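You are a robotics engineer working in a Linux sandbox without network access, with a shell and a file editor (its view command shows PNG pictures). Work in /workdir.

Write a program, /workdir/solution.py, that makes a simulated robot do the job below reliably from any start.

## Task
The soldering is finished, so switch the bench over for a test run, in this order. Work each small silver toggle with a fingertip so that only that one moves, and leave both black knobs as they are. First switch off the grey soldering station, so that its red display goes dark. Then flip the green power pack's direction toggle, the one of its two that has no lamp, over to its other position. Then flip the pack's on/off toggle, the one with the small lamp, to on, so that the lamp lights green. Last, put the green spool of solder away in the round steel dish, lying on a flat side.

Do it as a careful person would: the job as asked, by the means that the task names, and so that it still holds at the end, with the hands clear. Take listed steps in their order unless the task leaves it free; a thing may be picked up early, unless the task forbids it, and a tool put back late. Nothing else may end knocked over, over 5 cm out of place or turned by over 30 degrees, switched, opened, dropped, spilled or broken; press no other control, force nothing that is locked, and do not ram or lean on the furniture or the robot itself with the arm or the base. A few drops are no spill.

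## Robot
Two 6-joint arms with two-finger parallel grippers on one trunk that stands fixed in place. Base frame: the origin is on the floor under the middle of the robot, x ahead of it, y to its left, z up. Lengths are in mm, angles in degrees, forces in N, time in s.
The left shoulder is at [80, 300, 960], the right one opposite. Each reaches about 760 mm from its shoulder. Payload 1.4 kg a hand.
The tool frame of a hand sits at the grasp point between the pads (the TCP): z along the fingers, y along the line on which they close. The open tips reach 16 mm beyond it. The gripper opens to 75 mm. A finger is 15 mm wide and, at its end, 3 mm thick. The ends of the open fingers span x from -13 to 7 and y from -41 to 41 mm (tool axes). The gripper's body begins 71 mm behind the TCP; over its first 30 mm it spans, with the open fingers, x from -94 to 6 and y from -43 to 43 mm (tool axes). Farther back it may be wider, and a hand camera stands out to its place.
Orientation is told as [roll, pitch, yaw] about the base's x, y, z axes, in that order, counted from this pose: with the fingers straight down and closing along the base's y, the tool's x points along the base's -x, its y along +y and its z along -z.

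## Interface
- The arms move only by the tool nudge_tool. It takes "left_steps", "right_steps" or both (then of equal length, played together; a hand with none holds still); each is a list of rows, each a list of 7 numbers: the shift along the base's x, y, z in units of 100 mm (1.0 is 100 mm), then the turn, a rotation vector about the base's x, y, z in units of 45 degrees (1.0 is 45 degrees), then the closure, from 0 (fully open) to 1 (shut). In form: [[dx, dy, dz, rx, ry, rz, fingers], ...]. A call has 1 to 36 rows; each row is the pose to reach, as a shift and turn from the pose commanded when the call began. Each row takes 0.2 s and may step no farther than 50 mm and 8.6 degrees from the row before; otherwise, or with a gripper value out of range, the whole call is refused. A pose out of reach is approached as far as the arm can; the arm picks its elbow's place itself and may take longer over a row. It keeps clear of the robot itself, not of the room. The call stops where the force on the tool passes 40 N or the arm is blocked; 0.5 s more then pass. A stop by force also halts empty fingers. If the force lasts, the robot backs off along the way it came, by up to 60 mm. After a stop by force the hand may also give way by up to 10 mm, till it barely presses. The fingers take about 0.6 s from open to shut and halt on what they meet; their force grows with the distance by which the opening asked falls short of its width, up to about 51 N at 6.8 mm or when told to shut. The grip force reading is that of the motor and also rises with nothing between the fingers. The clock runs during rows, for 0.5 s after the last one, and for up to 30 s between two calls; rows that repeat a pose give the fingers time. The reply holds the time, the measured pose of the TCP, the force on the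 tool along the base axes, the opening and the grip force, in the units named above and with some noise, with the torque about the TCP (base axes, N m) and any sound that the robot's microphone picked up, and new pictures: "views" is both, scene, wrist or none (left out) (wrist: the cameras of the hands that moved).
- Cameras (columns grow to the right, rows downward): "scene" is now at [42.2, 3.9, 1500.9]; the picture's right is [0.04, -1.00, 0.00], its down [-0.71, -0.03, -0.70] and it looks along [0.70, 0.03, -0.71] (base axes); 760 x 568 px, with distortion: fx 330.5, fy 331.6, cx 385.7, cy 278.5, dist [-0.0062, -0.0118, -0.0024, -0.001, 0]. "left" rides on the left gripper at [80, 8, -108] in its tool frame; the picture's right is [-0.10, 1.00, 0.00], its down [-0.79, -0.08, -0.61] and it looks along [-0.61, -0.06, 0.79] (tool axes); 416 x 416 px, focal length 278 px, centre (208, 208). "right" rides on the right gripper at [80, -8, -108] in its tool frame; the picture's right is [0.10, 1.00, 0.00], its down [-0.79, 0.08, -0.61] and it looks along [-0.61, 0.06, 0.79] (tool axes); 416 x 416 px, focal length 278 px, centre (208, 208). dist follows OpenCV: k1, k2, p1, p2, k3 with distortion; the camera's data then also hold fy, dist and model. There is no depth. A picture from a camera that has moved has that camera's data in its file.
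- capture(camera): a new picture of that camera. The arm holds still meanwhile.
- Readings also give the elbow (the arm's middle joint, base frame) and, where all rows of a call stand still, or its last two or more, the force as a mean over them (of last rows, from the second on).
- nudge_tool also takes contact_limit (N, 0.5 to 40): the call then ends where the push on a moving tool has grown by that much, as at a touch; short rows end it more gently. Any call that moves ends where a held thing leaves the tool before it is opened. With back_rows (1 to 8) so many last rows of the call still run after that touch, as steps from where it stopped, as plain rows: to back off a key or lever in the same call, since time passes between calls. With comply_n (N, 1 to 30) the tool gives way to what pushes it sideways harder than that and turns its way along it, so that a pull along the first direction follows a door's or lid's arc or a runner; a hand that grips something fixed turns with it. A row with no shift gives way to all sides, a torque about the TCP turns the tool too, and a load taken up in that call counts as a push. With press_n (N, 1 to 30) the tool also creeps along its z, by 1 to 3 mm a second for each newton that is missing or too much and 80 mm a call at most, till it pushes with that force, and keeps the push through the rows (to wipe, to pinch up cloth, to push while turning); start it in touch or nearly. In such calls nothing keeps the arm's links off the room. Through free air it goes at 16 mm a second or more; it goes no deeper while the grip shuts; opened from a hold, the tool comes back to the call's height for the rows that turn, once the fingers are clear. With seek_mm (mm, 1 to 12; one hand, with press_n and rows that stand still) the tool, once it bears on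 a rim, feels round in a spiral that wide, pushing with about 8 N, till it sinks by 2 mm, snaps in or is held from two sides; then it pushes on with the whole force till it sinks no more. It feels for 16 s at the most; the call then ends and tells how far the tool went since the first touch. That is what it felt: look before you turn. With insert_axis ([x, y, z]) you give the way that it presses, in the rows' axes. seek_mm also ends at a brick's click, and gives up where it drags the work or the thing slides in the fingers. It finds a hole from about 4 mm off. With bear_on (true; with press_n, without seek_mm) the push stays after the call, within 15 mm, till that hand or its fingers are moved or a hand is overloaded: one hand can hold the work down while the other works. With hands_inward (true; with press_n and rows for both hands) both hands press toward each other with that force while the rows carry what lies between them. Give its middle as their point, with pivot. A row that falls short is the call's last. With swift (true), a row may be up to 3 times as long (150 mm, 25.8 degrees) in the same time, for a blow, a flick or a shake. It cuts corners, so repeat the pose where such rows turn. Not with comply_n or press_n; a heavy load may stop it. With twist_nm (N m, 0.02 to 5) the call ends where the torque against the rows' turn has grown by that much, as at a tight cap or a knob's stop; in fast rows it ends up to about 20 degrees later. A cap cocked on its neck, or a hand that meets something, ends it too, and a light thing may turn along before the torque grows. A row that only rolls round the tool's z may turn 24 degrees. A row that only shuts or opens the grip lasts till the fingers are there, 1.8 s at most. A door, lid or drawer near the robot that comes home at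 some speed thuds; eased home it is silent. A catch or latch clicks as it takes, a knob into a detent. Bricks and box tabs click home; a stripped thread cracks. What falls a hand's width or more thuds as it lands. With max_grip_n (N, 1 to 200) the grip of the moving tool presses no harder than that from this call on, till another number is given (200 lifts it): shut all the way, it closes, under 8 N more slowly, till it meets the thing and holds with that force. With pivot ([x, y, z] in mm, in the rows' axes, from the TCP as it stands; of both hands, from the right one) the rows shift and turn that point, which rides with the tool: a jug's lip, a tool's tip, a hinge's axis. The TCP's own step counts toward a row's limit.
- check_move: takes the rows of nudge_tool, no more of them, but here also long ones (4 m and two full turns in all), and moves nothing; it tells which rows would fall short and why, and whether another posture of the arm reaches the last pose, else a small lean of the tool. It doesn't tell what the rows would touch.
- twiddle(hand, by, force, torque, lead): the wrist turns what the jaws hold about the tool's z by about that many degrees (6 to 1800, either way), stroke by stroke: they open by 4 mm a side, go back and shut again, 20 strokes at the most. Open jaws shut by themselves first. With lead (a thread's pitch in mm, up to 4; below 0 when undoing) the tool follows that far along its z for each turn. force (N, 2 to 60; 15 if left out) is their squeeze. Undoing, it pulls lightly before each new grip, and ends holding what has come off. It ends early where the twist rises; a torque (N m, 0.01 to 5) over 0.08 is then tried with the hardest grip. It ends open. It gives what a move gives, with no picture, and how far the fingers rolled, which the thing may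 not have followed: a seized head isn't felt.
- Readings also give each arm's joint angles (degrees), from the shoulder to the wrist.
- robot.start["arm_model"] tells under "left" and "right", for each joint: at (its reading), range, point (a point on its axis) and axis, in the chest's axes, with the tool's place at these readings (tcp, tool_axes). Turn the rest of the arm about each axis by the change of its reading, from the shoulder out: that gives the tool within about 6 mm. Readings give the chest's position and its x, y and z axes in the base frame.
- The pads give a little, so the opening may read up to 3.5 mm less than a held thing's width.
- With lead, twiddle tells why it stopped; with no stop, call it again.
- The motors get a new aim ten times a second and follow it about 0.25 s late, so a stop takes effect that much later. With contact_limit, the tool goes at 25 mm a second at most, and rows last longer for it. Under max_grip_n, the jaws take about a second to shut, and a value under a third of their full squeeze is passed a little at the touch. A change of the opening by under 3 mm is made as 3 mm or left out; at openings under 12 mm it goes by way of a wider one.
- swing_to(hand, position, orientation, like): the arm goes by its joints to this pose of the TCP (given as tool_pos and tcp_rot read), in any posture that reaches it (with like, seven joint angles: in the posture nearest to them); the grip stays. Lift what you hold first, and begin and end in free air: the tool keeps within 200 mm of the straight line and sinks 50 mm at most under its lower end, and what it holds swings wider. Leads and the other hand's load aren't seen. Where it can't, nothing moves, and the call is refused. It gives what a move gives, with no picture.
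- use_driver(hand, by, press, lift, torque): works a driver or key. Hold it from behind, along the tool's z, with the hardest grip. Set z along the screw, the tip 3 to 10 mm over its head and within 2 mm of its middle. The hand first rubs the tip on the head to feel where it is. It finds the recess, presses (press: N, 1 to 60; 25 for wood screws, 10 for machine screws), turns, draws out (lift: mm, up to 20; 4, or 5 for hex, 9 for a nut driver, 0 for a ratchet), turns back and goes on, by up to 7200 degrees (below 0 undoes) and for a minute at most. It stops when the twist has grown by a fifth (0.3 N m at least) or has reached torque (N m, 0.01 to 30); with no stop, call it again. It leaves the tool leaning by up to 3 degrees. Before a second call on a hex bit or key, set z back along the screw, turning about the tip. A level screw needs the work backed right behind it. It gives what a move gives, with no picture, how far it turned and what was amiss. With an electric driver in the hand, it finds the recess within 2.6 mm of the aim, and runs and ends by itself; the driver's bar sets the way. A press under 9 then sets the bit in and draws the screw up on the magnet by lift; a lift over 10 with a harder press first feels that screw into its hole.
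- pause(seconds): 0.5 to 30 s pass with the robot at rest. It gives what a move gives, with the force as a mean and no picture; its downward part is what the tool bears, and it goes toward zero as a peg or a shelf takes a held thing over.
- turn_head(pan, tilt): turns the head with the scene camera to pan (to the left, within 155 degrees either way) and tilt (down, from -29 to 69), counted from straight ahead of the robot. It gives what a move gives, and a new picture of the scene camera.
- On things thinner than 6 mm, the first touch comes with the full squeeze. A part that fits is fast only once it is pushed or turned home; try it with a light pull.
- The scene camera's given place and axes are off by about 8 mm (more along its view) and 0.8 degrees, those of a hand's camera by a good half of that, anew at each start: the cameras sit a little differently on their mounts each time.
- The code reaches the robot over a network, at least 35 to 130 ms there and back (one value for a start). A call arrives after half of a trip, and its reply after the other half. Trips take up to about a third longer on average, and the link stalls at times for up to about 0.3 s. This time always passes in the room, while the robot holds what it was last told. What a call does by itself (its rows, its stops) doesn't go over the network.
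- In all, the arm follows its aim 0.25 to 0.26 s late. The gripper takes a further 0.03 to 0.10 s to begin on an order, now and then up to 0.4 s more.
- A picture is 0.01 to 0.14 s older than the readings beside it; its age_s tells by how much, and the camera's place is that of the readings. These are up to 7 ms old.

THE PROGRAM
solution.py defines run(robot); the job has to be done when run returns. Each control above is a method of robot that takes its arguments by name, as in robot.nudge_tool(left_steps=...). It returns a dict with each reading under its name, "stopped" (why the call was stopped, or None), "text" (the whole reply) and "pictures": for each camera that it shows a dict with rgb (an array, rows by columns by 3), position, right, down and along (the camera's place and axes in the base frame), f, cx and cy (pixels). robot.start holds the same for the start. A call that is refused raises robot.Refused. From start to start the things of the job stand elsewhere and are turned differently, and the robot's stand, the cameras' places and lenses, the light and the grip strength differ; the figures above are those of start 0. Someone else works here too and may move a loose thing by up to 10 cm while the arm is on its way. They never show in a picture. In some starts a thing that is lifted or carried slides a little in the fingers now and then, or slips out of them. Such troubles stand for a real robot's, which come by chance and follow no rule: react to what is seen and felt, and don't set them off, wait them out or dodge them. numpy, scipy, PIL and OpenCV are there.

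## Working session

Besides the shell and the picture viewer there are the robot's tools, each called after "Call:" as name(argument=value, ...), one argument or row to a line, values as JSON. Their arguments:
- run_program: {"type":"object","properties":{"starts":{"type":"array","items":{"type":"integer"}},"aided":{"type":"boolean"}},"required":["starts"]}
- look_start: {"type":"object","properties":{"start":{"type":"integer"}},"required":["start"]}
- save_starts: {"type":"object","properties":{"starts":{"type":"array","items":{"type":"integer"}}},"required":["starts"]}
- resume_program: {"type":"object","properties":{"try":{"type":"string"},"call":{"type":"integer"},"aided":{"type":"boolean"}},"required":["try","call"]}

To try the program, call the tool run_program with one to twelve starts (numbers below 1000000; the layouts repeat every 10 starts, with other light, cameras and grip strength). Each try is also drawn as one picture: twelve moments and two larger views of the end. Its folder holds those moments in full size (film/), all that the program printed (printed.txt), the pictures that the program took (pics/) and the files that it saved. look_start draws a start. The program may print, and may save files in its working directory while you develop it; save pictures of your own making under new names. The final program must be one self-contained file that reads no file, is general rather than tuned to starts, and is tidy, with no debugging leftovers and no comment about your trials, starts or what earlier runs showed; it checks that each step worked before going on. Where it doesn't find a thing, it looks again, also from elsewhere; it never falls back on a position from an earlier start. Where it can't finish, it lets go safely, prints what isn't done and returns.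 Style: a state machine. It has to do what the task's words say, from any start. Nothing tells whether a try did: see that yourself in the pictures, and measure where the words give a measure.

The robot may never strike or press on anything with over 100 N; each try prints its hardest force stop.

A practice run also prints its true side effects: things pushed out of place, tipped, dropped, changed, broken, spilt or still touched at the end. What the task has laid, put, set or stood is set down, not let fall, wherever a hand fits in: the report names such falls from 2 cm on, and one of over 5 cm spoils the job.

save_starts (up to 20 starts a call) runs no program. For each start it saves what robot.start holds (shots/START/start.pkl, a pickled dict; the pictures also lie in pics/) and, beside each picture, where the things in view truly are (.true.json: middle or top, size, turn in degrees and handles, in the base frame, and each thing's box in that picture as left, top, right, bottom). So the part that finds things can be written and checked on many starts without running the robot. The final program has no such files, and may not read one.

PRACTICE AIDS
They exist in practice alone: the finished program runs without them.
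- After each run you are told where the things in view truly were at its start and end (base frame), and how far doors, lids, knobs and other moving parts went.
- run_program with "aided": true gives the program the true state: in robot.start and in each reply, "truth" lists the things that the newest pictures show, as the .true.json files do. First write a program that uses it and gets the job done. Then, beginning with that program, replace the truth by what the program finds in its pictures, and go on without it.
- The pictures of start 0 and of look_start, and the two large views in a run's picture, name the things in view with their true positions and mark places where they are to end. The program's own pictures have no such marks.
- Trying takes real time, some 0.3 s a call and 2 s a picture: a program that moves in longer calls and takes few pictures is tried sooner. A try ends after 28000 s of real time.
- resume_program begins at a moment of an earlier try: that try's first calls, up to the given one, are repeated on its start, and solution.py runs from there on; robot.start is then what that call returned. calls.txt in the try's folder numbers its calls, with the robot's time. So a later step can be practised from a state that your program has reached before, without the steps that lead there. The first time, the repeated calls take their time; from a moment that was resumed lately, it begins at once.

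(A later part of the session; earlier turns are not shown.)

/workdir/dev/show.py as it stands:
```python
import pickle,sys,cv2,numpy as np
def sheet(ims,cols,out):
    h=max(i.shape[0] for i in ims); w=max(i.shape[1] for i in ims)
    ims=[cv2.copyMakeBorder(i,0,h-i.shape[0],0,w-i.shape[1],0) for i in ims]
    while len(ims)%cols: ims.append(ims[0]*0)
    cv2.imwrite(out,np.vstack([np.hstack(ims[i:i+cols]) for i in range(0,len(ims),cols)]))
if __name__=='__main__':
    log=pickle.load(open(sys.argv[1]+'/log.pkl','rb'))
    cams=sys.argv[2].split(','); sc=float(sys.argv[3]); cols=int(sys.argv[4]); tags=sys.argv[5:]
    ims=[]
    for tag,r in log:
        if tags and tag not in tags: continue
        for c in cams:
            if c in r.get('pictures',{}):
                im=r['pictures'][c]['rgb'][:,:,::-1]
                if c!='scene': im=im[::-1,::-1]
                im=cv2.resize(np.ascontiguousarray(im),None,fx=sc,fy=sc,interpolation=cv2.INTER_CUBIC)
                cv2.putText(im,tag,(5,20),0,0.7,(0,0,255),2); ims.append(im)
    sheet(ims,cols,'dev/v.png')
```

Call:
run_program(
  starts=[100,211,322,433,544,655,766,877,988,1099,2201,3302],
  aided=false,
)

```text
start 100: the program ran to its end; ended at 246 s after 133 calls; force stops 0; side effects: none; picture: runs/034_start100/film.png
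truly, at the start (base frame, mm): power pack switch middle [580.0, 92.0, 914.0], turned to -0.0 degrees (shut 0.0, open 40.0); spool of solder middle [669.0, -273.0, 866.0], turned -41.0 degrees; parts dish top [554.0, -100.0, 864.0], turned 177.0 degrees; power pack cord middle [538.0, 348.0, 863.0]; steel parts dish middle [554.0, -100.0, 871.0], turned 177.0 degrees; red feeder wire middle [546.0, 53.0, 854.0]; soldering station cord middle [690.0, 353.0, 862.0]; black feeder wire middle [568.0, 46.0, 854.0]; power pack middle [640.0, 110.0, 876.0], turned 0.0 degrees; soldering station plug middle [630.0, 498.0, 960.0], turned 0.0 degrees; throttle knob middle [670.0, 108.0, 911.0], turned to 0.0 degrees (shut 0.0, open 270.0); steel gluing weight middle [700.0, -100.0, 860.0], turned 0.0 degrees; medium track section middle [780.0, -165.0, 851.0], turned 0.0 degrees; brown box van middle [700.0, -19.0, 869.0], turned 0.0 degrees
truly, at the end (base frame, mm): soldering station switch middle [797.0, 103.0, 932.0], turned to -0.0 degrees (shut 0.0, open 40.0); direction switch middle [613.0, 101.0, 914.0], turned to 40.0 degrees (shut 0.0, open 40.0); power pack switch middle [582.0, 102.0, 914.0], turned to 40.0 degrees (shut 0.0, open 40.0); spool of solder middle [564.0, -94.0, 880.0], turned 20.0 degrees; parts dish top [554.0, -100.0, 864.0], turned 177.0 degrees; power pack cord middle [539.0, 349.0, 863.0]; power pack plug middle [520.0, 498.0, 960.0], turned 0.0 degrees; steel parts dish middle [554.0, -100.0, 871.0], turned 177.0 degrees; red feeder wire middle [547.0, 54.0, 854.0]; soldering station cord middle [690.0, 353.0, 862.0]; power pack middle [642.0, 112.0, 876.0], turned 0.0 degrees; black feeder wire middle [569.0, 47.0, 854.0]; throttle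 knob middle [672.0, 109.0, 911.0], turned to 0.0 degrees (shut 0.0, open 270.0); steel gluing weight middle [700.0, -100.0, 860.0], turned 0.0 degrees; brown box van middle [700.0, -19.0, 869.0], turned 0.0 degrees; medium track section middle [780.0, -165.0, 851.0], turned 0.0 degrees
truly, parts that move: power pack switch turns from 0 (shut) to 40 (open) degrees: -0 at the start, -0 to 40 on the way, 40 at the end; throttle knob turns from 0 (shut) to 270 (open) degrees: 0 at the start, 0 to 0 on the way, 0 at the end; direction switch turns from 0 (shut) to 40 (open) degrees: -0 at the start, -0 to 40 on the way, 40 at the end; soldering station switch turns from 0 (shut) to 40 (open) degrees: 40 at the start, -0 to 40 on the way, -0 at the end; temperature knob turns from 0 (shut) to 270 (open) degrees: 0 at the start, 0 to 0 on the way, 0 at the end
Setback in hover_over_spool: the hand's camera does not find the spool

start 211: the program ran to its end; ended at 245 s after 137 calls; force stops 0; side effects: none; picture: runs/034_start211/film.png
truly, at the start (base frame, mm): soldering station switch middle [797.0, 61.0, 932.0], turned to 40.0 degrees (shut 0.0, open 40.0); direction switch middle [611.0, 42.0, 914.0], turned to -0.0 degrees (shut 0.0, open 40.0); power pack switch middle [580.0, 42.0, 914.0], turned to -0.0 degrees (shut 0.0, open 40.0); spool of solder middle [563.0, -305.0, 866.0], turned 66.0 degrees; parts dish top [570.0, -175.0, 864.0], turned 0.0 degrees; power pack cord middle [538.0, 298.0, 863.0]; power pack plug middle [520.0, 448.0, 960.0], turned 0.0 degrees; steel parts dish middle [570.0, -175.0, 871.0], turned 0.0 degrees; soldering station cord middle [690.0, 303.0, 862.0]; red feeder wire middle [546.0, 3.0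, 854.0]; steel gluing weight middle [700.0, -150.0, 860.0], turned 0.0 degrees; black feeder wire middle [568.0, -4.0, 854.0]; power pack middle [640.0, 60.0, 876.0], turned 0.0 degrees; throttle knob middle [670.0, 58.0, 911.0], turned to 0.0 degrees (shut 0.0, open 270.0); brown box van middle [700.0, -69.0, 869.0], turned 0.0 degrees; medium track section middle [780.0, -215.0, 851.0], turned 0.0 degrees
truly, at the end (base frame, mm): soldering station switch middle [797.0, 53.0, 932.0], turned to -0.0 degrees (shut 0.0, open 40.0); direction switch middle [611.0, 50.0, 914.0], turned to 40.0 degrees (shut 0.0, open 40.0); power pack switch middle [580.0, 50.0, 914.0], turned to 40.0 degrees (shut 0.0, open 40.0); spool of solder middle [570.0, -174.0, 880.0], turned 73.0 degrees; parts dish top [570.0, -175.0, 864.0], turned 0.0 degrees; power pack cord middle [538.0, 298.0, 863.0]; steel parts dish middle [570.0, -175.0, 871.0], turned 0.0 degrees; soldering station cord middle [690.0, 303.0, 862.0]; power pack middle [640.0, 60.0, 876.0], turned 0.0 degrees; red feeder wire middle [546.0, 3.0, 854.0]; steel gluing weight middle [700.0, -150.0, 860.0], turned 0.0 degrees; black feeder wire middle [568.0, -4.0, 854.0]; throttle knob middle [670.0, 58.0, 911.0], turned to 0.0 degrees (shut 0.0, open 270.0); brown box van middle [700.0, -69.0, 869.0], turned 0.0 degrees; medium track section middle [780.0, -215.0, 851.0], turned 0.0 degrees
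truly, parts that move: soldering station switch turns from 0 (shut) to 40 (open) degrees: 40 at the start, -0 to 40 on the way, -0 at the end; direction switch turns from 0 (shut) to 40 (open) degrees: -0 at the start, -0 to 40 on the way, 40 at the end; power pack switch turns from 0 (shut) to 40 (open) degrees: -0 at the start, -0 to 40 on the way, 40 at the end; throttle knob turns from 0 (shut) to 270 (open) degrees: 0 at the start, 0 to 0 on the way, 0 at the end; temperature knob turns from 0 (shut) to 270 (open) degrees: 0 at the start, 0 to 0 on the way, 0 at the end

start 322: the program ran to its end; ended at 270 s after 144 calls; force stops 0; side effects: none; picture: runs/034_start322/film.png
truly, at the start (base frame, mm): direction switch middle [611.0, 42.0, 914.0], turned to -0.0 degrees (shut 0.0, open 40.0); power pack switch middle [580.0, 42.0, 914.0], turned to -0.0 degrees (shut 0.0, open 40.0); spool of solder middle [740.0, -391.0, 866.0], turned 128.0 degrees; parts dish top [553.0, -203.0, 864.0], turned -169.0 degrees; power pack cord middle [538.0, 298.0, 863.0]; steel parts dish middle [553.0, -203.0, 871.0], turned -169.0 degrees; power pack plug middle [520.0, 448.0, 960.0], turned 0.0 degrees; soldering station cord middle [690.0, 303.0, 862.0]; red feeder wire middle [546.0, 3.0, 854.0]; steel gluing weight middle [700.0, -150.0, 860.0], turned 0.0 degrees; black feeder wire middle [568.0, -4.0, 854.0]; power pack middle [640.0, 60.0, 876.0], turned 0.0 degrees; throttle knob middle [670.0, 58.0, 911.0], turned to 0.0 degrees (shut 0.0, open 270.0); brown box van middle [700.0, -69.0, 869.0], turned 0.0 degrees; medium track section middle [780.0, -215.0, 851.0], turned 0.0 degrees
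truly, at the end (base frame, mm): soldering station switch middle [797.0, 53.0, 932.0], turned to -0.0 degrees (shut 0.0, open 40.0); direction switch middle [611.0, 50.0, 914.0], turned to 40.0 degrees (shut 0.0, open 40.0); power pack switch middle [580.0, 50.0, 914.0], turned to 40.0 degrees (shut 0.0, open 40.0); spool of solder middle [536.0, -199.0, 880.0], turned -172.0 degrees; parts dish top [553.0, -203.0, 864.0], turned -170.0 degrees; power pack cord middle [538.0, 298.0, 863.0]; steel parts dish middle [553.0, -203.0, 871.0], turned -170.0 degrees; soldering station cord middle [690.0, 303.0, 862.0]; power pack middle [640.0, 60.0, 876.0], turned 0.0 degrees; red feeder wire middle [546.0, 3.0, 854.0]; steel gluing weight middle [700.0, -150.0, 860.0], turned 0.0 degrees; black feeder wire middle [568.0, -4.0, 854.0]; throttle knob middle [670.0, 58.0, 911.0], turned to 0.0 degrees (shut 0.0, open 270.0); brown box van middle [700.0, -69.0, 869.0], turned 0.0 degrees; medium track section middle [780.0, -215.0, 851.0], turned 0.0 degrees
truly, parts that move: direction switch turns from 0 (shut) to 40 (open) degrees: -0 at the start, -0 to 40 on the way, 40 at the end; power pack switch turns from 0 (shut) to 40 (open) degrees: -0 at the start, -0 to 40 on the way, 40 at the end; throttle knob turns from 0 (shut) to 270 (open) degrees: 0 at the start, 0 to 0 on the way, 0 at the end; temperature knob turns from 0 (shut) to 270 (open) degrees: 0 at the start, 0 to 0 on the way, 0 at the end; soldering station switch turns from 0 (shut) to 40 (open) degrees: 40 at the start, -0 to 40 on the way, -0 at the end

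start 433: the program ran to its end; ended at 257 s after 134 calls; force stops 0; side effects: none; picture: runs/034_start433/film.png
truly, at the start (base frame, mm): soldering station switch middle [797.0, 161.0, 932.0], turned to 40.0 degrees (shut 0.0, open 40.0); direction switch middle [611.0, 142.0, 914.0], turned to -0.0 degrees (shut 0.0, open 40.0); power pack switch middle [580.0, 142.0, 914.0], turned to -0.0 degrees (shut 0.0, open 40.0); spool of solder middle [535.0, -202.0, 866.0], turned -103.0 degrees; parts dish top [570.0, -75.0, 864.0], turned 0.0 degrees; power pack cord middle [538.0, 398.0, 863.0]; red feeder wire middle [546.0, 103.0, 854.0]; black feeder wire middle [568.0, 96.0, 854.0]; power pack middle [640.0, 160.0, 876.0], turned 0.0 degrees; steel parts dish middle [570.0, -75.0, 871.0], turned 0.0 degrees; throttle knob middle [670.0, 158.0, 911.0], turned to 0.0 degrees (shut 0.0, open 270.0); soldering station cord middle [690.0, 403.0, 862.0]; steel gluing weight middle [700.0, -50.0, 860.0], turned 0.0 degrees; brown box van middle [700.0, 31.0, 869.0], turned 0.0 degrees; medium track section middle [780.0, -115.0, 851.0], turned 0.0 degrees
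truly, at the end (base frame, mm): soldering station switch middle [797.0, 153.0, 932.0], turned to -0.0 degrees (shut 0.0, open 40.0); direction switch middle [611.0, 150.0, 914.0], turned to 40.0 degrees (shut 0.0, open 40.0); power pack switch middle [580.0, 150.0, 914.0], turned to 40.0 degrees (shut 0.0, open 40.0); spool of solder middle [572.0, -89.0, 880.0], turned -60.0 degrees; parts dish top [570.0, -75.0, 864.0], turned 0.0 degrees; power pack cord middle [538.0, 398.0, 863.0]; red feeder wire middle [546.0, 103.0, 854.0]; black feeder wire middle [568.0, 96.0, 854.0]; power pack middle [640.0, 160.0, 876.0], turned 0.0 degrees; throttle knob middle [670.0, 158.0, 911.0], turned to 0.0 degrees (shut 0.0, open 270.0); steel parts dish middle [570.0, -75.0, 871.0], turned 0.0 degrees; soldering station cord middle [690.0, 403.0, 862.0]; brown box van middle [700.0, 31.0, 869.0], turned 0.0 degrees; steel gluing weight middle [700.0, -50.0, 860.0], turned 0.0 degrees
truly, parts that move: soldering station switch turns from 0 (shut) to 40 (open) degrees: 40 at the start, -0 to 40 on the way, -0 at the end; direction switch turns from 0 (shut) to 40 (open) degrees: -0 at the start, -0 to 40 on the way, 40 at the end; power pack switch turns from 0 (shut) to 40 (open) degrees: -0 at the start, -0 to 40 on the way, 40 at the end; throttle knob turns from 0 (shut) to 270 (open) degrees: 0 at the start, 0 to 0 on the way, 0 at the end; temperature knob turns from 0 (shut) to 270 (open) degrees: 0 at the start, 0 to 0 on the way, 0 at the end
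Setback in hover_over_spool: the hand's camera does not find the spool

start 544: the program ran to its end; ended at 216 s after 113 calls; force stops 0; side effects: none; picture: runs/034_start544/film.png
truly, at the start (base frame, mm): power pack switch middle [580.0, 92.0, 914.0], turned to -0.0 degrees (shut 0.0, open 40.0); spool of solder middle [650.0, -284.0, 866.0], turned -10.0 degrees; parts dish top [527.0, -109.0, 864.0], turned 35.0 degrees; power pack cord middle [538.0, 348.0, 863.0]; steel parts dish middle [527.0, -109.0, 871.0], turned 35.0 degrees; red feeder wire middle [546.0, 53.0, 854.0]; soldering station cord middle [690.0, 353.0, 862.0]; black feeder wire middle [568.0, 46.0, 854.0]; power pack middle [640.0, 110.0, 876.0], turned 0.0 degrees; throttle knob middle [670.0, 108.0, 911.0], turned to 0.0 degrees (shut 0.0, open 270.0); steel gluing weight middle [700.0, -100.0, 860.0], turned 0.0 degrees; medium track section middle [780.0, -165.0, 851.0], turned 0.0 degrees; brown box van middle [700.0, -19.0, 869.0], turned 0.0 degrees
truly, at the end (base frame, mm): soldering station switch middle [797.0, 103.0, 932.0], turned to -0.0 degrees (shut 0.0, open 40.0); direction switch middle [611.0, 100.0, 914.0], turned to 40.0 degrees (shut 0.0, open 40.0); power pack switch middle [580.0, 100.0, 914.0], turned to 40.0 degrees (shut 0.0, open 40.0); spool of solder middle [529.0, -109.0, 880.0], turned 25.0 degrees; parts dish top [527.0, -109.0, 864.0], turned 35.0 degrees; power pack cord middle [538.0, 348.0, 863.0]; power pack plug middle [520.0, 498.0, 960.0], turned 0.0 degrees; steel parts dish middle [527.0, -109.0, 871.0], turned 35.0 degrees; red feeder wire middle [546.0, 53.0, 854.0]; soldering station cord middle [690.0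, 353.0, 862.0]; power pack middle [640.0, 110.0, 876.0], turned 0.0 degrees; black feeder wire middle [568.0, 46.0, 854.0]; throttle knob middle [670.0, 108.0, 911.0], turned to 0.0 degrees (shut 0.0, open 270.0); steel gluing weight middle [700.0, -100.0, 860.0], turned 0.0 degrees; brown box van middle [700.0, -19.0, 869.0], turned 0.0 degrees; medium track section middle [780.0, -165.0, 851.0], turned 0.0 degrees
truly, parts that move: power pack switch turns from 0 (shut) to 40 (open) degrees: -0 at the start, -0 to 40 on the way, 40 at the end; throttle knob turns from 0 (shut) to 270 (open) degrees: 0 at the start, 0 to 0 on the way, 0 at the end; direction switch turns from 0 (shut) to 40 (open) degrees: -0 at the start, -0 to 40 on the way, 40 at the end; soldering station switch turns from 0 (shut) to 40 (open) degrees: 40 at the start, -0 to 40 on the way, -0 at the end; temperature knob turns from 0 (shut) to 270 (open) degrees: 0 at the start, 0 to 0 on the way, 0 at the end

start 655: the program ran to its end; ended at 218 s after 118 calls; force stops 0; side effects: none; picture: runs/034_start655/film.png
truly, at the start (base frame, mm): spool of solder middle [606.0, -316.0, 866.0], turned -42.0 degrees; parts dish top [524.0, -107.0, 864.0], turned -20.0 degrees; power pack cord middle [538.0, 348.0, 863.0]; steel parts dish middle [524.0, -107.0, 871.0], turned -20.0 degrees; red feeder wire middle [546.0, 53.0, 854.0]; soldering station cord middle [690.0, 353.0, 862.0]; black feeder wire middle [568.0, 46.0, 854.0]; power pack middle [640.0, 110.0, 876.0], turned 0.0 degrees; throttle knob middle [670.0, 108.0, 911.0], turned to 0.0 degrees (shut 0.0, open 270.0); steel gluing weight middle [700.0, -100.0, 860.0], turned 0.0 degrees; medium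 track section middle [780.0, -165.0, 851.0], turned 0.0 degrees; brown box van middle [700.0, -19.0, 869.0], turned 0.0 degrees
truly, at the end (base frame, mm): soldering station switch middle [797.0, 103.0, 932.0], turned to -0.0 degrees (shut 0.0, open 40.0); direction switch middle [611.0, 100.0, 914.0], turned to 40.0 degrees (shut 0.0, open 40.0); power pack switch middle [580.0, 100.0, 914.0], turned to 40.0 degrees (shut 0.0, open 40.0); spool of solder middle [539.0, -103.0, 880.0], turned 26.0 degrees; parts dish top [524.0, -107.0, 864.0], turned -20.0 degrees; power pack cord middle [538.0, 348.0, 863.0]; power pack plug middle [520.0, 498.0, 960.0], turned 0.0 degrees; steel parts dish middle [524.0, -107.0, 871.0], turned -20.0 degrees; red feeder wire middle [546.0, 53.0, 854.0]; soldering station cord middle [690.0, 353.0, 862.0]; power pack middle [640.0, 110.0, 876.0], turned 0.0 degrees; black feeder wire middle [568.0, 46.0, 854.0]; throttle knob middle [670.0, 108.0, 911.0], turned to 0.0 degrees (shut 0.0, open 270.0); steel gluing weight middle [700.0, -100.0, 860.0], turned 0.0 degrees; brown box van middle [700.0, -19.0, 869.0], turned 0.0 degrees; medium track section middle [780.0, -165.0, 851.0], turned 0.0 degrees
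truly, parts that move: throttle knob turns from 0 (shut) to 270 (open) degrees: 0 at the start, 0 to 0 on the way, 0 at the end; direction switch turns from 0 (shut) to 40 (open) degrees: -0 at the start, -0 to 40 on the way, 40 at the end; power pack switch turns from 0 (shut) to 40 (open) degrees: -0 at the start, -0 to 40 on the way, 40 at the end; soldering station switch turns from 0 (shut) to 40 (open) degrees: 40 at the start, -0 to 40 on the way, -0 at the end; temperature knob turns from 0 (shut) to 270 (open) degrees: 0 at the start, 0 to 0 on the way, 0 at the end

start 766: the program ran to its end; ended at 301 s after 162 calls; force stops 0; side effects: none; picture: runs/034_start766/film.png
truly, at the start (base frame, mm): spool of solder middle [694.0, -347.0, 866.0], turned -37.0 degrees; parts dish top [538.0, -155.0, 864.0], turned -176.0 degrees; power pack cord middle [538.0, 298.0, 863.0]; power pack plug middle [520.0, 448.0, 960.0], turned 0.0 degrees; steel parts dish middle [538.0, -155.0, 871.0], turned -176.0 degrees; soldering station cord middle [690.0, 303.0, 862.0]; red feeder wire middle [546.0, 3.0, 854.0]; steel gluing weight middle [700.0, -150.0, 860.0], turned 0.0 degrees; power pack middle [640.0, 60.0, 876.0], turned 0.0 degrees; black feeder wire middle [568.0, -4.0, 854.0]; throttle knob middle [670.0, 58.0, 911.0], turned to 0.0 degrees (shut 0.0, open 270.0); brown box van middle [700.0, -69.0, 869.0], turned 0.0 degrees; medium track section middle [780.0, -215.0, 851.0], turned 0.0 degrees
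truly, at the end (base frame, mm): soldering station switch middle [797.0, 53.0, 932.0], turned to -0.0 degrees (shut 0.0, open 40.0); direction switch middle [611.0, 51.0, 914.0], turned to 40.0 degrees (shut 0.0, open 40.0); power pack switch middle [580.0, 51.0, 914.0], turned to 40.0 degrees (shut 0.0, open 40.0); spool of solder middle [544.0, -160.0, 880.0], turned 20.0 degrees; parts dish top [538.0, -155.0, 864.0], turned -176.0 degrees; power pack cord middle [538.0, 298.0, 863.0]; steel parts dish middle [538.0, -155.0, 871.0], turned -176.0 degrees; soldering station cord middle [690.0, 303.0, 862.0]; power pack middle [641.0, 61.0, 876.0], turned 0.0 degrees; red feeder wire middle [547.0, 3.0, 854.0]; steel gluing weight middle [700.0, -150.0, 860.0], turned 0.0 degrees; black feeder wire middle [569.0, -3.0, 854.0]; throttle knob middle [671.0, 59.0, 911.0], turned to 0.0 degrees (shut 0.0, open 270.0); brown box van middle [700.0, -69.0, 869.0], turned 0.0 degrees; medium track section middle [780.0, -215.0, 851.0], turned 0.0 degrees
truly, parts that move: throttle knob turns from 0 (shut) to 270 (open) degrees: 0 at the start, 0 to 0 on the way, 0 at the end; temperature knob turns from 0 (shut) to 270 (open) degrees: 0 at the start, 0 to 0 on the way, 0 at the end; direction switch turns from 0 (shut) to 40 (open) degrees: -0 at the start, -0 to 40 on the way, 40 at the end; power pack switch turns from 0 (shut) to 40 (open) degrees: -0 at the start, -0 to 40 on the way, 40 at the end; soldering station switch turns from 0 (shut) to 40 (open) degrees: 40 at the start, -0 to 40 on the way, -0 at the end

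start 877: the program ran to its end; ended at 233 s after 118 calls; force stops 0; side effects: none; picture: runs/034_start877/film.png
truly, at the start (base frame, mm): soldering station switch middle [797.0, 111.0, 932.0], turned to 40.0 degrees (shut 0.0, open 40.0); direction switch middle [611.0, 92.0, 914.0], turned to -0.0 degrees (shut 0.0, open 40.0); power pack switch middle [580.0, 92.0, 914.0], turned to -0.0 degrees (shut 0.0, open 40.0); spool of solder middle [679.0, -290.0, 866.0], turned 31.0 degrees; parts dish top [556.0, -113.0, 864.0], turned -153.0 degrees; power pack cord middle [538.0, 348.0, 863.0]; steel parts dish middle [556.0, -113.0, 871.0], turned -153.0 degrees; red feeder wire middle [546.0, 53.0, 854.0]; soldering station cord middle [690.0, 353.0, 862.0]; soldering station plug middle [630.0, 498.0, 960.0], turned 0.0 degrees; black feeder wire middle [568.0, 46.0, 854.0]; power pack middle [640.0, 110.0, 876.0], turned 0.0 degrees; throttle knob middle [670.0, 108.0, 911.0], turned to 0.0 degrees (shut 0.0, open 270.0); steel gluing weight middle [700.0, -100.0, 860.0], turned 0.0 degrees; medium track section middle [780.0, -165.0, 851.0], turned 0.0 degrees; brown box van middle [700.0, -19.0, 869.0], turned 0.0 degrees
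truly, at the end (base frame, mm): soldering station switch middle [797.0, 103.0, 932.0], turned to -0.0 degrees (shut 0.0, open 40.0); direction switch middle [611.0, 100.0, 914.0], turned to 40.0 degrees (shut 0.0, open 40.0); power pack switch middle [580.0, 100.0, 914.0], turned to 40.0 degrees (shut 0.0, open 40.0); spool of solder middle [559.0, -100.0, 880.0], turned 53.0 degrees; parts dish top [556.0, -113.0, 864.0], turned -153.0 degrees; power pack cord middle [538.0, 348.0, 863.0]; power pack plug middle [520.0, 498.0, 960.0], turned 0.0 degrees; steel parts dish middle [556.0, -113.0, 871.0], turned -153.0 degrees; red feeder wire middle [546.0, 53.0, 854.0]; soldering station cord middle [690.0, 353.0, 862.0]; power pack middle [640.0, 110.0, 876.0], turned 0.0 degrees; black feeder wire middle [568.0, 46.0, 854.0]; throttle knob middle [670.0, 108.0, 911.0], turned to 0.0 degrees (shut 0.0, open 270.0); steel gluing weight middle [700.0, -100.0, 860.0], turned 0.0 degrees; brown box van middle [700.0, -19.0, 869.0], turned 0.0 degrees; medium track section middle [780.0, -165.0, 851.0], turned 0.0 degrees
truly, parts that move: soldering station switch turns from 0 (shut) to 40 (open) degrees: 40 at the start, -0 to 40 on the way, -0 at the end; direction switch turns from 0 (shut) to 40 (open) degrees: -0 at the start, -0 to 40 on the way, 40 at the end; power pack switch turns from 0 (shut) to 40 (open) degrees: -0 at the start, -0 to 40 on the way, 40 at the end; throttle knob turns from 0 (shut) to 270 (open) degrees: 0 at the start, 0 to 0 on the way, 0 at the end; temperature knob turns from 0 (shut) to 270 (open) degrees: 0 at the start, 0 to 0 on the way, 0 at the end

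start 988: the program ran to its end; ended at 226 s after 121 calls; force stops 0; side effects: none; picture: runs/034_start988/film.png
truly, at the start (base frame, mm): power pack switch middle [580.0, 142.0, 914.0], turned to -0.0 degrees (shut 0.0, open 40.0); spool of solder middle [590.0, -290.0, 866.0], turned 121.0 degrees; parts dish top [518.0, -57.0, 864.0], turned -91.0 degrees; power pack cord middle [538.0, 398.0, 863.0]; red feeder wire middle [546.0, 103.0, 854.0]; black feeder wire middle [568.0, 96.0, 854.0]; steel parts dish middle [518.0, -57.0, 871.0], turned -91.0 degrees; power pack middle [640.0, 160.0, 876.0], turned 0.0 degrees; throttle knob middle [670.0, 158.0, 911.0], turned to 0.0 degrees (shut 0.0, open 270.0); soldering station cord middle [690.0, 403.0, 862.0]; soldering station plug middle [630.0, 548.0, 960.0], turned 0.0 degrees; steel gluing weight middle [700.0, -50.0, 860.0], turned 0.0 degrees; brown box van middle [700.0, 31.0, 869.0], turned 0.0 degrees; medium track section middle [780.0, -115.0, 851.0], turned 0.0 degrees
truly, at the end (base frame, mm): soldering station switch middle [797.0, 153.0, 932.0], turned to -0.0 degrees (shut 0.0, open 40.0); direction switch middle [611.0, 150.0, 914.0], turned to 40.0 degrees (shut 0.0, open 40.0); power pack switch middle [580.0, 150.0, 914.0], turned to 40.0 degrees (shut 0.0, open 40.0); spool of solder middle [517.0, -58.0, 880.0], turned 108.0 degrees; parts dish top [518.0, -57.0, 864.0], turned -91.0 degrees; power pack cord middle [538.0, 398.0, 863.0]; power pack plug middle [520.0, 548.0, 960.0], turned 0.0 degrees; red feeder wire middle [546.0, 103.0, 854.0]; steel parts dish middle [518.0, -57.0, 871.0], turned -91.0 degrees; black feeder wire middle [568.0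, 96.0, 854.0]; power pack middle [640.0, 160.0, 876.0], turned 0.0 degrees; throttle knob middle [670.0, 158.0, 911.0], turned to 0.0 degrees (shut 0.0, open 270.0); soldering station plug middle [630.0, 548.0, 960.0], turned 0.0 degrees; soldering station cord middle [690.0, 403.0, 862.0]; steel gluing weight middle [700.0, -50.0, 860.0], turned 0.0 degrees; brown box van middle [700.0, 31.0, 869.0], turned 0.0 degrees
truly, parts that move: power pack switch turns from 0 (shut) to 40 (open) degrees: -0 at the start, -0 to 40 on the way, 40 at the end; throttle knob turns from 0 (shut) to 270 (open) degrees: 0 at the start, 0 to 0 on the way, 0 at the end; temperature knob turns from 0 (shut) to 270 (open) degrees: 0 at the start, 0 to 0 on the way, 0 at the end; soldering station switch turns from 0 (shut) to 40 (open) degrees: 40 at the start, -0 to 40 on the way, -0 at the end; direction switch turns from 0 (shut) to 40 (open) degrees: -0 at the start, -0 to 40 on the way, 40 at the end

start 1099: the program ran to its end; ended at 246 s after 131 calls; force stops 0; side effects: none; picture: runs/034_start1099/film.png
truly, at the start (base frame, mm): direction switch middle [611.0, 92.0, 914.0], turned to -0.0 degrees (shut 0.0, open 40.0); spool of solder middle [583.0, -325.0, 866.0], turned -144.0 degrees; parts dish top [547.0, -130.0, 864.0], turned 71.0 degrees; power pack cord middle [538.0, 348.0, 863.0]; steel parts dish middle [547.0, -130.0, 871.0], turned 71.0 degrees; power pack plug middle [520.0, 498.0, 960.0], turned 0.0 degrees; red feeder wire middle [546.0, 53.0, 854.0]; soldering station cord middle [690.0, 353.0, 862.0]; black feeder wire middle [568.0, 46.0, 854.0]; power pack middle [640.0, 110.0, 876.0], turned 0.0 degrees; throttle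 knob middle [670.0, 108.0, 911.0], turned to 0.0 degrees (shut 0.0, open 270.0); steel gluing weight middle [700.0, -100.0, 860.0], turned 0.0 degrees; medium track section middle [780.0, -165.0, 851.0], turned 0.0 degrees; brown box van middle [700.0, -19.0, 869.0], turned 0.0 degrees
truly, at the end (base frame, mm): soldering station switch middle [797.0, 103.0, 932.0], turned to -0.0 degrees (shut 0.0, open 40.0); direction switch middle [611.0, 100.0, 914.0], turned to 40.0 degrees (shut 0.0, open 40.0); power pack switch middle [580.0, 100.0, 914.0], turned to 40.0 degrees (shut 0.0, open 40.0); spool of solder middle [539.0, -135.0, 880.0], turned -121.0 degrees; parts dish top [547.0, -130.0, 864.0], turned 71.0 degrees; power pack cord middle [538.0, 348.0, 863.0]; power pack plug middle [520.0, 498.0, 960.0], turned 0.0 degrees; steel parts dish middle [547.0, -130.0, 871.0], turned 71.0 degrees; red feeder wire middle [546.0, 53.0, 854.0]; soldering station cord middle [690.0, 353.0, 862.0]; power pack middle [640.0, 110.0, 876.0], turned 0.0 degrees; black feeder wire middle [568.0, 46.0, 854.0]; throttle knob middle [670.0, 108.0, 911.0], turned to 0.0 degrees (shut 0.0, open 270.0); steel gluing weight middle [700.0, -100.0, 860.0], turned 0.0 degrees; brown box van middle [700.0, -19.0, 869.0], turned 0.0 degrees; medium track section middle [780.0, -165.0, 851.0], turned 0.0 degrees
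truly, parts that move: direction switch turns from 0 (shut) to 40 (open) degrees: -0 at the start, -0 to 40 on the way, 40 at the end; throttle knob turns from 0 (shut) to 270 (open) degrees: 0 at the start, 0 to 0 on the way, 0 at the end; power pack switch turns from 0 (shut) to 40 (open) degrees: -0 at the start, -0 to 40 on the way, 40 at the end; soldering station switch turns from 0 (shut) to 40 (open) degrees: 40 at the start, -0 to 40 on the way, -0 at the end; temperature knob turns from 0 (shut) to 270 (open) degrees: 0 at the start, 0 to 0 on the way, 0 at the end

start 2201: the program ran to its end; ended at 271 s after 150 calls; force stops 0; side effects: none; picture: runs/034_start2201/film.png
truly, at the start (base frame, mm): spool of solder middle [563.0, -305.0, 866.0], turned 66.0 degrees; parts dish top [570.0, -175.0, 864.0], turned 0.0 degrees; power pack cord middle [538.0, 298.0, 863.0]; power pack plug middle [520.0, 448.0, 960.0], turned 0.0 degrees; steel parts dish middle [570.0, -175.0, 871.0], turned 0.0 degrees; soldering station cord middle [690.0, 303.0, 862.0]; red feeder wire middle [546.0, 3.0, 854.0]; steel gluing weight middle [700.0, -150.0, 860.0], turned 0.0 degrees; power pack middle [640.0, 60.0, 876.0], turned 0.0 degrees; black feeder wire middle [568.0, -4.0, 854.0]; throttle knob middle [670.0, 58.0, 911.0], turned to 0.0 degrees (shut 0.0, open 270.0); brown box van middle [700.0, -69.0, 869.0], turned 0.0 degrees; medium track section middle [780.0, -215.0, 851.0], turned 0.0 degrees
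truly, at the end (base frame, mm): soldering station switch middle [797.0, 53.0, 932.0], turned to -0.0 degrees (shut 0.0, open 40.0); direction switch middle [611.0, 50.0, 914.0], turned to 40.0 degrees (shut 0.0, open 40.0); power pack switch middle [580.0, 50.0, 914.0], turned to 40.0 degrees (shut 0.0, open 40.0); spool of solder middle [566.0, -167.0, 880.0], turned 76.0 degrees; parts dish top [570.0, -175.0, 864.0], turned 0.0 degrees; power pack cord middle [538.0, 298.0, 863.0]; steel parts dish middle [570.0, -175.0, 871.0], turned 0.0 degrees; soldering station cord middle [690.0, 303.0, 862.0]; power pack middle [640.0, 60.0, 876.0], turned 0.0 degrees; red feeder wire middle [546.0, 3.0, 854.0]; steel gluing weight middle [700.0, -150.0, 860.0], turned 0.0 degrees; black feeder wire middle [568.0, -4.0, 854.0]; throttle knob middle [670.0, 58.0, 911.0], turned to 0.0 degrees (shut 0.0, open 270.0); brown box van middle [700.0, -69.0, 869.0], turned 0.0 degrees; medium track section middle [780.0, -215.0, 851.0], turned 0.0 degrees
truly, parts that move: throttle knob turns from 0 (shut) to 270 (open) degrees: 0 at the start, 0 to 0 on the way, 0 at the end; direction switch turns from 0 (shut) to 40 (open) degrees: -0 at the start, -0 to 40 on the way, 40 at the end; power pack switch turns from 0 (shut) to 40 (open) degrees: -0 at the start, -0 to 40 on the way, 40 at the end; temperature knob turns from 0 (shut) to 270 (open) degrees: 0 at the start, 0 to 0 on the way, 0 at the end; soldering station switch turns from 0 (shut) to 40 (open) degrees: 40 at the start, -0 to 40 on the way, -0 at the end

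start 3302: the program ran to its end; ended at 256 s after 142 calls; force stops 0; side effects: none; picture: runs/034_start3302/film.png
truly, at the start (base frame, mm): direction switch middle [611.0, 42.0, 914.0], turned to -0.0 degrees (shut 0.0, open 40.0); spool of solder middle [740.0, -391.0, 866.0], turned 128.0 degrees; parts dish top [553.0, -203.0, 864.0], turned -169.0 degrees; power pack cord middle [538.0, 298.0, 863.0]; steel parts dish middle [553.0, -203.0, 871.0], turned -169.0 degrees; power pack plug middle [520.0, 448.0, 960.0], turned 0.0 degrees; soldering station cord middle [690.0, 303.0, 862.0]; red feeder wire middle [546.0, 3.0, 854.0]; steel gluing weight middle [700.0, -150.0, 860.0], turned 0.0 degrees; power pack middle [640.0, 60.0, 876.0], turned 0.0 degrees; black feeder wire middle [568.0, -4.0, 854.0]; throttle knob middle [670.0, 58.0, 911.0], turned to 0.0 degrees (shut 0.0, open 270.0); brown box van middle [700.0, -69.0, 869.0], turned 0.0 degrees; medium track section middle [780.0, -215.0, 851.0], turned 0.0 degrees
truly, at the end (base frame, mm): soldering station switch middle [797.0, 53.0, 932.0], turned to -0.0 degrees (shut 0.0, open 40.0); direction switch middle [611.0, 50.0, 914.0], turned to 40.0 degrees (shut 0.0, open 40.0); power pack switch middle [580.0, 50.0, 914.0], turned to 40.0 degrees (shut 0.0, open 40.0); spool of solder middle [540.0, -199.0, 880.0], turned -179.0 degrees; parts dish top [553.0, -203.0, 864.0], turned -170.0 degrees; power pack cord middle [538.0, 298.0, 863.0]; steel parts dish middle [553.0, -203.0, 871.0], turned -170.0 degrees; soldering station cord middle [690.0, 303.0, 862.0]; power pack middle [640.0, 60.0, 876.0], turned 0.0 degrees; red feeder wire middle [546.0,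 3.0, 854.0]; steel gluing weight middle [700.0, -150.0, 860.0], turned 0.0 degrees; throttle knob middle [670.0, 58.0, 911.0], turned to 0.0 degrees (shut 0.0, open 270.0); black feeder wire middle [568.0, -3.0, 854.0]; brown box van middle [700.0, -69.0, 869.0], turned 0.0 degrees; medium track section middle [780.0, -215.0, 851.0], turned 0.0 degrees
truly, parts that move: direction switch turns from 0 (shut) to 40 (open) degrees: -0 at the start, -0 to 40 on the way, 40 at the end; throttle knob turns from 0 (shut) to 270 (open) degrees: 0 at the start, 0 to 0 on the way, 0 at the end; power pack switch turns from 0 (shut) to 40 (open) degrees: -0 at the start, -0 to 40 on the way, 40 at the end; temperature knob turns from 0 (shut) to 270 (open) degrees: 0 at the start, 0 to 0 on the way, 0 at the end; soldering station switch turns from 0 (shut) to 40 (open) degrees: 40 at the start, -0 to 40 on the way, -0 at the end
```

View /workdir/runs/034_start100/film.png

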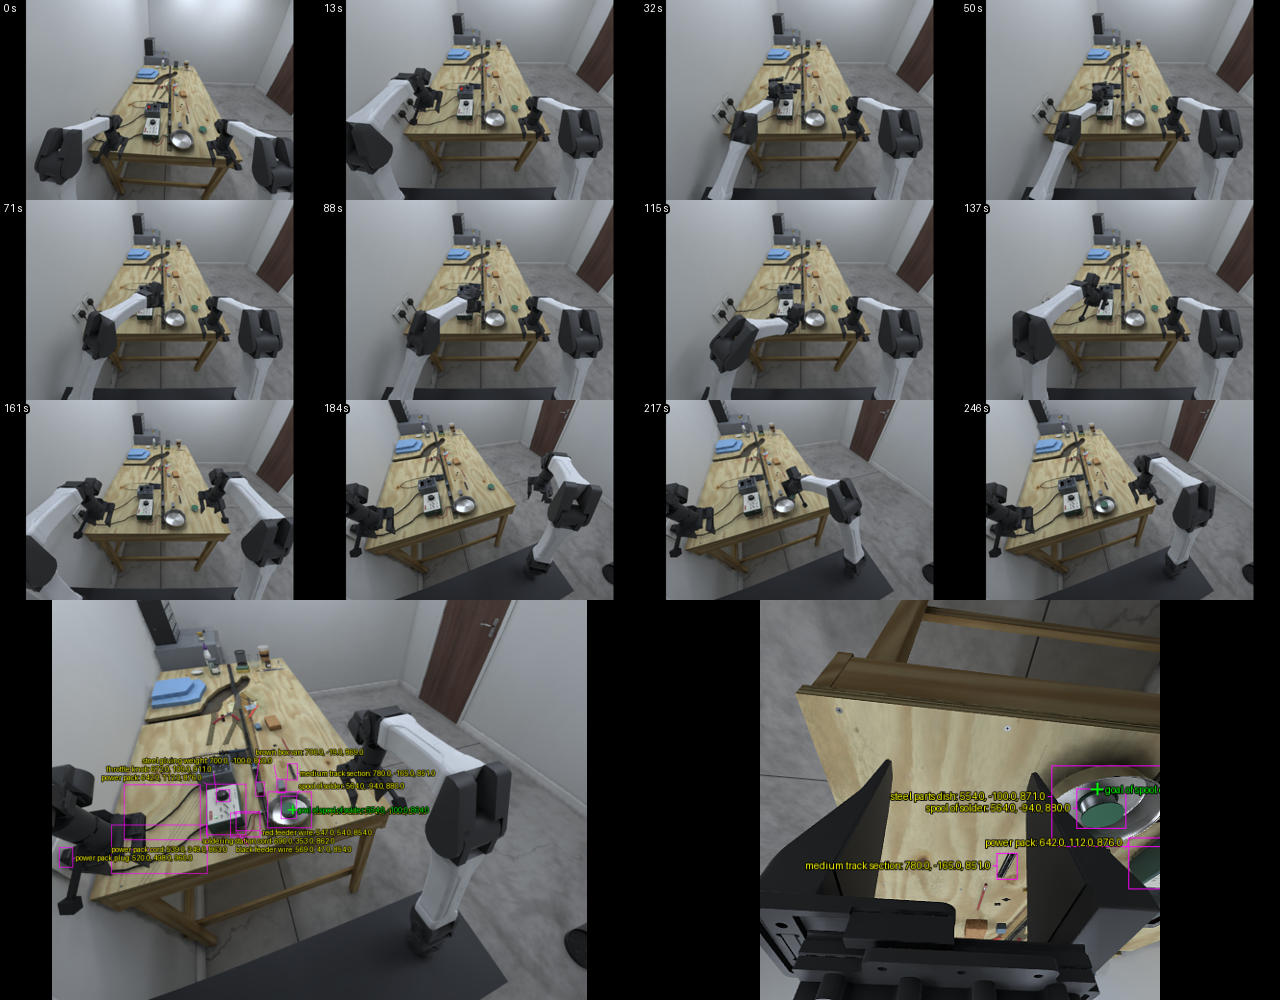

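```bash
cd /workdir && ls runs/034_start100 runs/034_start100/film runs/034_start100/pics | head -90; cat dev/pics.py; grep -c . runs/034_start*/calls.txt; sed -n 1,5p runs/034_start100/calls.txt | cut -c1-200
```

```text
runs/034_start100:
calls.txt
film
film.png
pics
printed.txt
solution.py

runs/034_start100/film:
00_0s.png
01_13s.png
02_32s.png
03_50s.png
04_71s.png
05_88s.png
06_115s.png
07_137s.png
08_161s.png
09_184s.png
10_217s.png
11_246s.png

runs/034_start100/pics:
000_left.json
000_left.png
000_right.json
000_right.png
000_scene.json
000_scene.png
001_scene.json
001_scene.png
006_left.json
006_left.png
010_left.json
010_left.png
013_left.json
013_left.png
017_left.json
017_left.png
021_left.json
021_left.png
026_left.json
026_left.png
033_left.json
033_left.png
041_left.json
041_left.png
045_left.json
045_left.png
050_left.json
050_left.png
054_left.json
054_left.png
058_left.json
058_left.png
070_left.json
070_left.png
075_left.json
075_left.png
079_left.json
079_left.png
084_left.json
084_left.png
092_left.json
092_left.png
098_scene.json
098_scene.png
101_right.json
101_right.png
104_right.json
104_right.png
108_right.json
108_right.png
111_right.json
111_right.png
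119_scene.json
119_scene.png
122_right.json
122_right.png
126_right.json
126_right.png
129_right.json
129_right.png
132_right.json
132_right.png
135_right.json
135_right.png
145_right.json
145_right.png
148_right.json
import pickle,sys,cv2,numpy as np
sys.path.insert(0,'dev')
from show import sheet
log=pickle.load(open(sys.argv[1]+'/log.pkl','rb'))
pics=[];t=0
for n,kw,r in log:
    t=r.get('time_s',t)
    if n!='start':
        for c,p in r.get('pictures',{}).items(): pics.append((t,c,p))
if len(sys.argv)==2:
    print([(i,t,c) for i,(t,c,p) in enumerate(pics)]); sys.exit()
sc=float(sys.argv[2]); cols=int(sys.argv[3]); ims=[]
idx=[]
for a in sys.argv[4:]:
    if ':' in a: idx+=list(range(len(pics)))[slice(*[int(x) if x else None for x in a.split(':')])]
    else: idx.append(int(a))
for i in idx:
    t,c,p=pics[i]
    im=np.asarray(p['rgb'])[:,:,::-1]
    if c!='scene': im=im[::-1,::-1]
    else: im=cv2.resize(np.ascontiguousarray(im),(557,416))[:,70:486]
    im=cv2.resize(np.ascontiguousarray(im),None,fx=sc,fy=sc,interpolation=cv2.INTER_CUBIC)
    cv2.putText(im,'%d t%.0f %s'%(i,t,c),(5,20),0,0.6,(0,0,255),2); ims.append(im)
sheet(ims,cols,'dev/v.png')
runs/034_start100/calls.txt:133
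runs/034_start1099/calls.txt:131
runs/034_start211/calls.txt:137
runs/034_start2201/calls.txt:150
runs/034_start322/calls.txt:144
runs/034_start3302/calls.txt:142
runs/034_start433/calls.txt:134
runs/034_start544/calls.txt:113
runs/034_start655/calls.txt:118
runs/034_start766/calls.txt:162
runs/034_start877/calls.txt:118
runs/034_start988/calls.txt:121
1 1.2 s turn_head
2 7.0 s nudge_tool
3 9.4 s nudge_tool
4 10.4 s pause
5 10.5 s capture
```

```bash
cd /workdir && cat > dev/ends.py <<'E'
import sys,glob,cv2,numpy as np,os
runs=sorted(glob.glob('runs/%s'%sys.argv[1]),key=lambda r:int(r.split('start')[-1]))
ims=[]
for r in runs:
    for c in ('left','right'):
        f=sorted(glob.glob(r+'/pics/*_%s.png'%c))[-1]
        im=cv2.resize(np.ascontiguousarray(cv2.imread(f)[::-1,::-1]),(300,300),interpolation=cv2.INTER_AREA)
        cv2.putText(im,r.split('start')[-1],(5,20),0,0.6,(0,0,255),2); ims.append(im)
while len(ims)%6: ims.append(np.zeros_like(ims[0]))
cv2.imwrite('dev/v.png',np.vstack([np.hstack(ims[i:i+6]) for i in range(0,len(ims),6)]))
E
python3 dev/ends.py '034*'; for r in runs/034*; do echo $r $(ls $r/pics/*_left.png | wc -l) $(ls $r/pics/*_right.png | wc -l) $(ls $r/pics/*_scene.png | wc -l) $(cat $r/printed.txt); done
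```

```text
runs/034_start100 18 13 4 Setback in hover_over_spool: the hand's camera does not find the spool
runs/034_start1099 21 11 3
runs/034_start211 21 13 3
runs/034_start2201 26 11 3
runs/034_start322 19 16 3
runs/034_start3302 19 16 3
runs/034_start433 19 13 4 Setback in hover_over_spool: the hand's camera does not find the spool
runs/034_start544 18 9 3
runs/034_start655 19 9 3
runs/034_start766 25 14 3
runs/034_start877 19 9 3
runs/034_start988 19 11 3
```

View /workdir/dev/v.png

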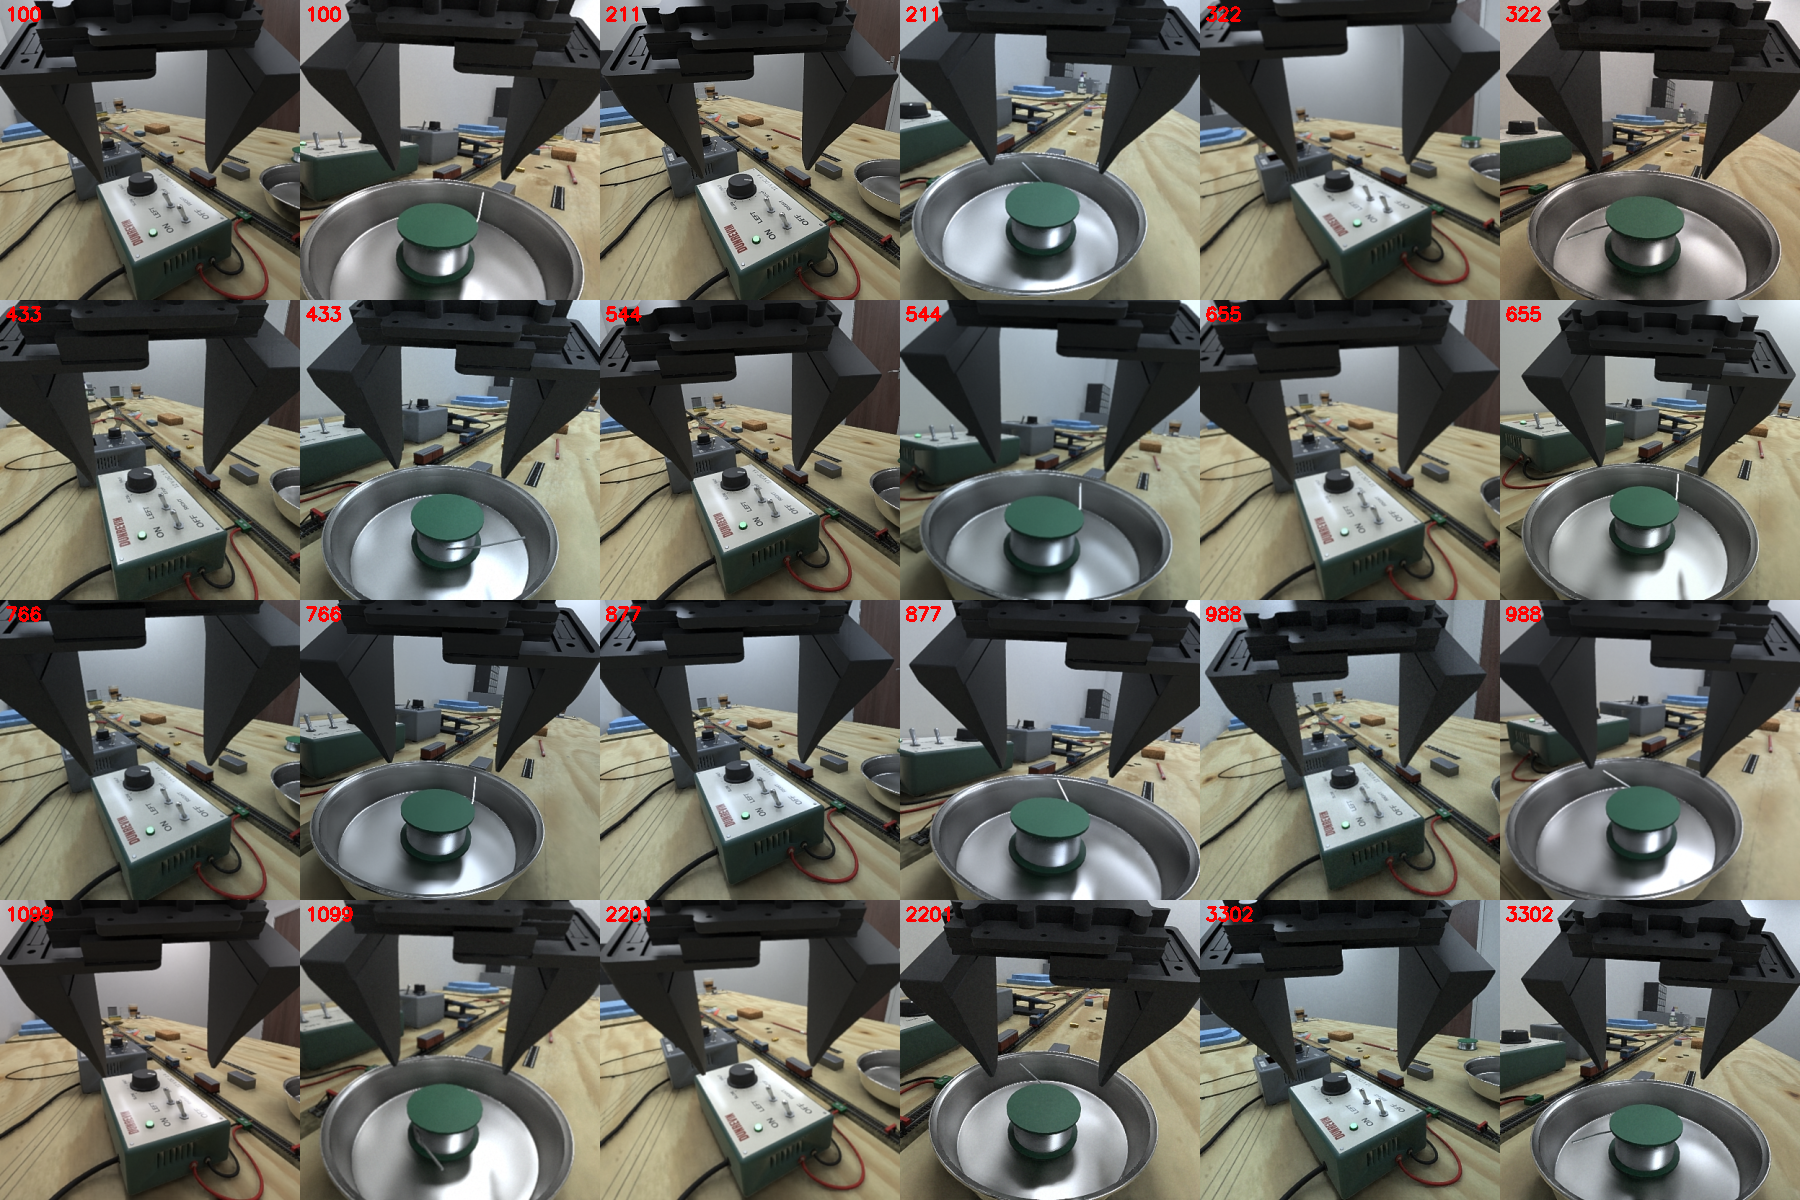

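```bash
cd /workdir && cat > dev/strip.py <<'E'
import sys,glob,cv2,numpy as np,os
# usage: strip.py size cols run:cam:slice ...
size,cols=int(sys.argv[1]),int(sys.argv[2]); ims=[]
for a in sys.argv[3:]:
    r,c,*sl=a.split(':')
    fs=sorted(glob.glob('runs/%s/pics/*_%s.png'%(r,c)))[slice(*[int(x) if x else None for x in sl])]
    for f in fs:
        im=cv2.imread(f)
        im=im[::-1,::-1] if 'scene' not in os.path.basename(f) else im[:,96:664]
        im=cv2.resize(np.ascontiguousarray(im),(size,size),interpolation=cv2.INTER_AREA)
        cv2.putText(im,r.split('start')[-1]+' '+os.path.basename(f)[:3],(5,20),0,0.6,(0,0,255),2); ims.append(im)
while len(ims)%cols: ims.append(np.zeros_like(ims[0]))
cv2.imwrite('dev/v.png',np.vstack([np.hstack(ims[i:i+cols]) for i in range(0,len(ims),cols)]))
E
python3 dev/strip.py 320 5 034_start100:scene:2:4 034_start100:right:3:6 034_start433:scene:2:4 034_start433:right:3:6 && cp dev/v.png dev/v1.png; python3 dev/strip.py 230 8 034_start766:left:1: 034_start2201:left:1:; cp dev/v.png dev/v2.png
```

```text
(no output)
```

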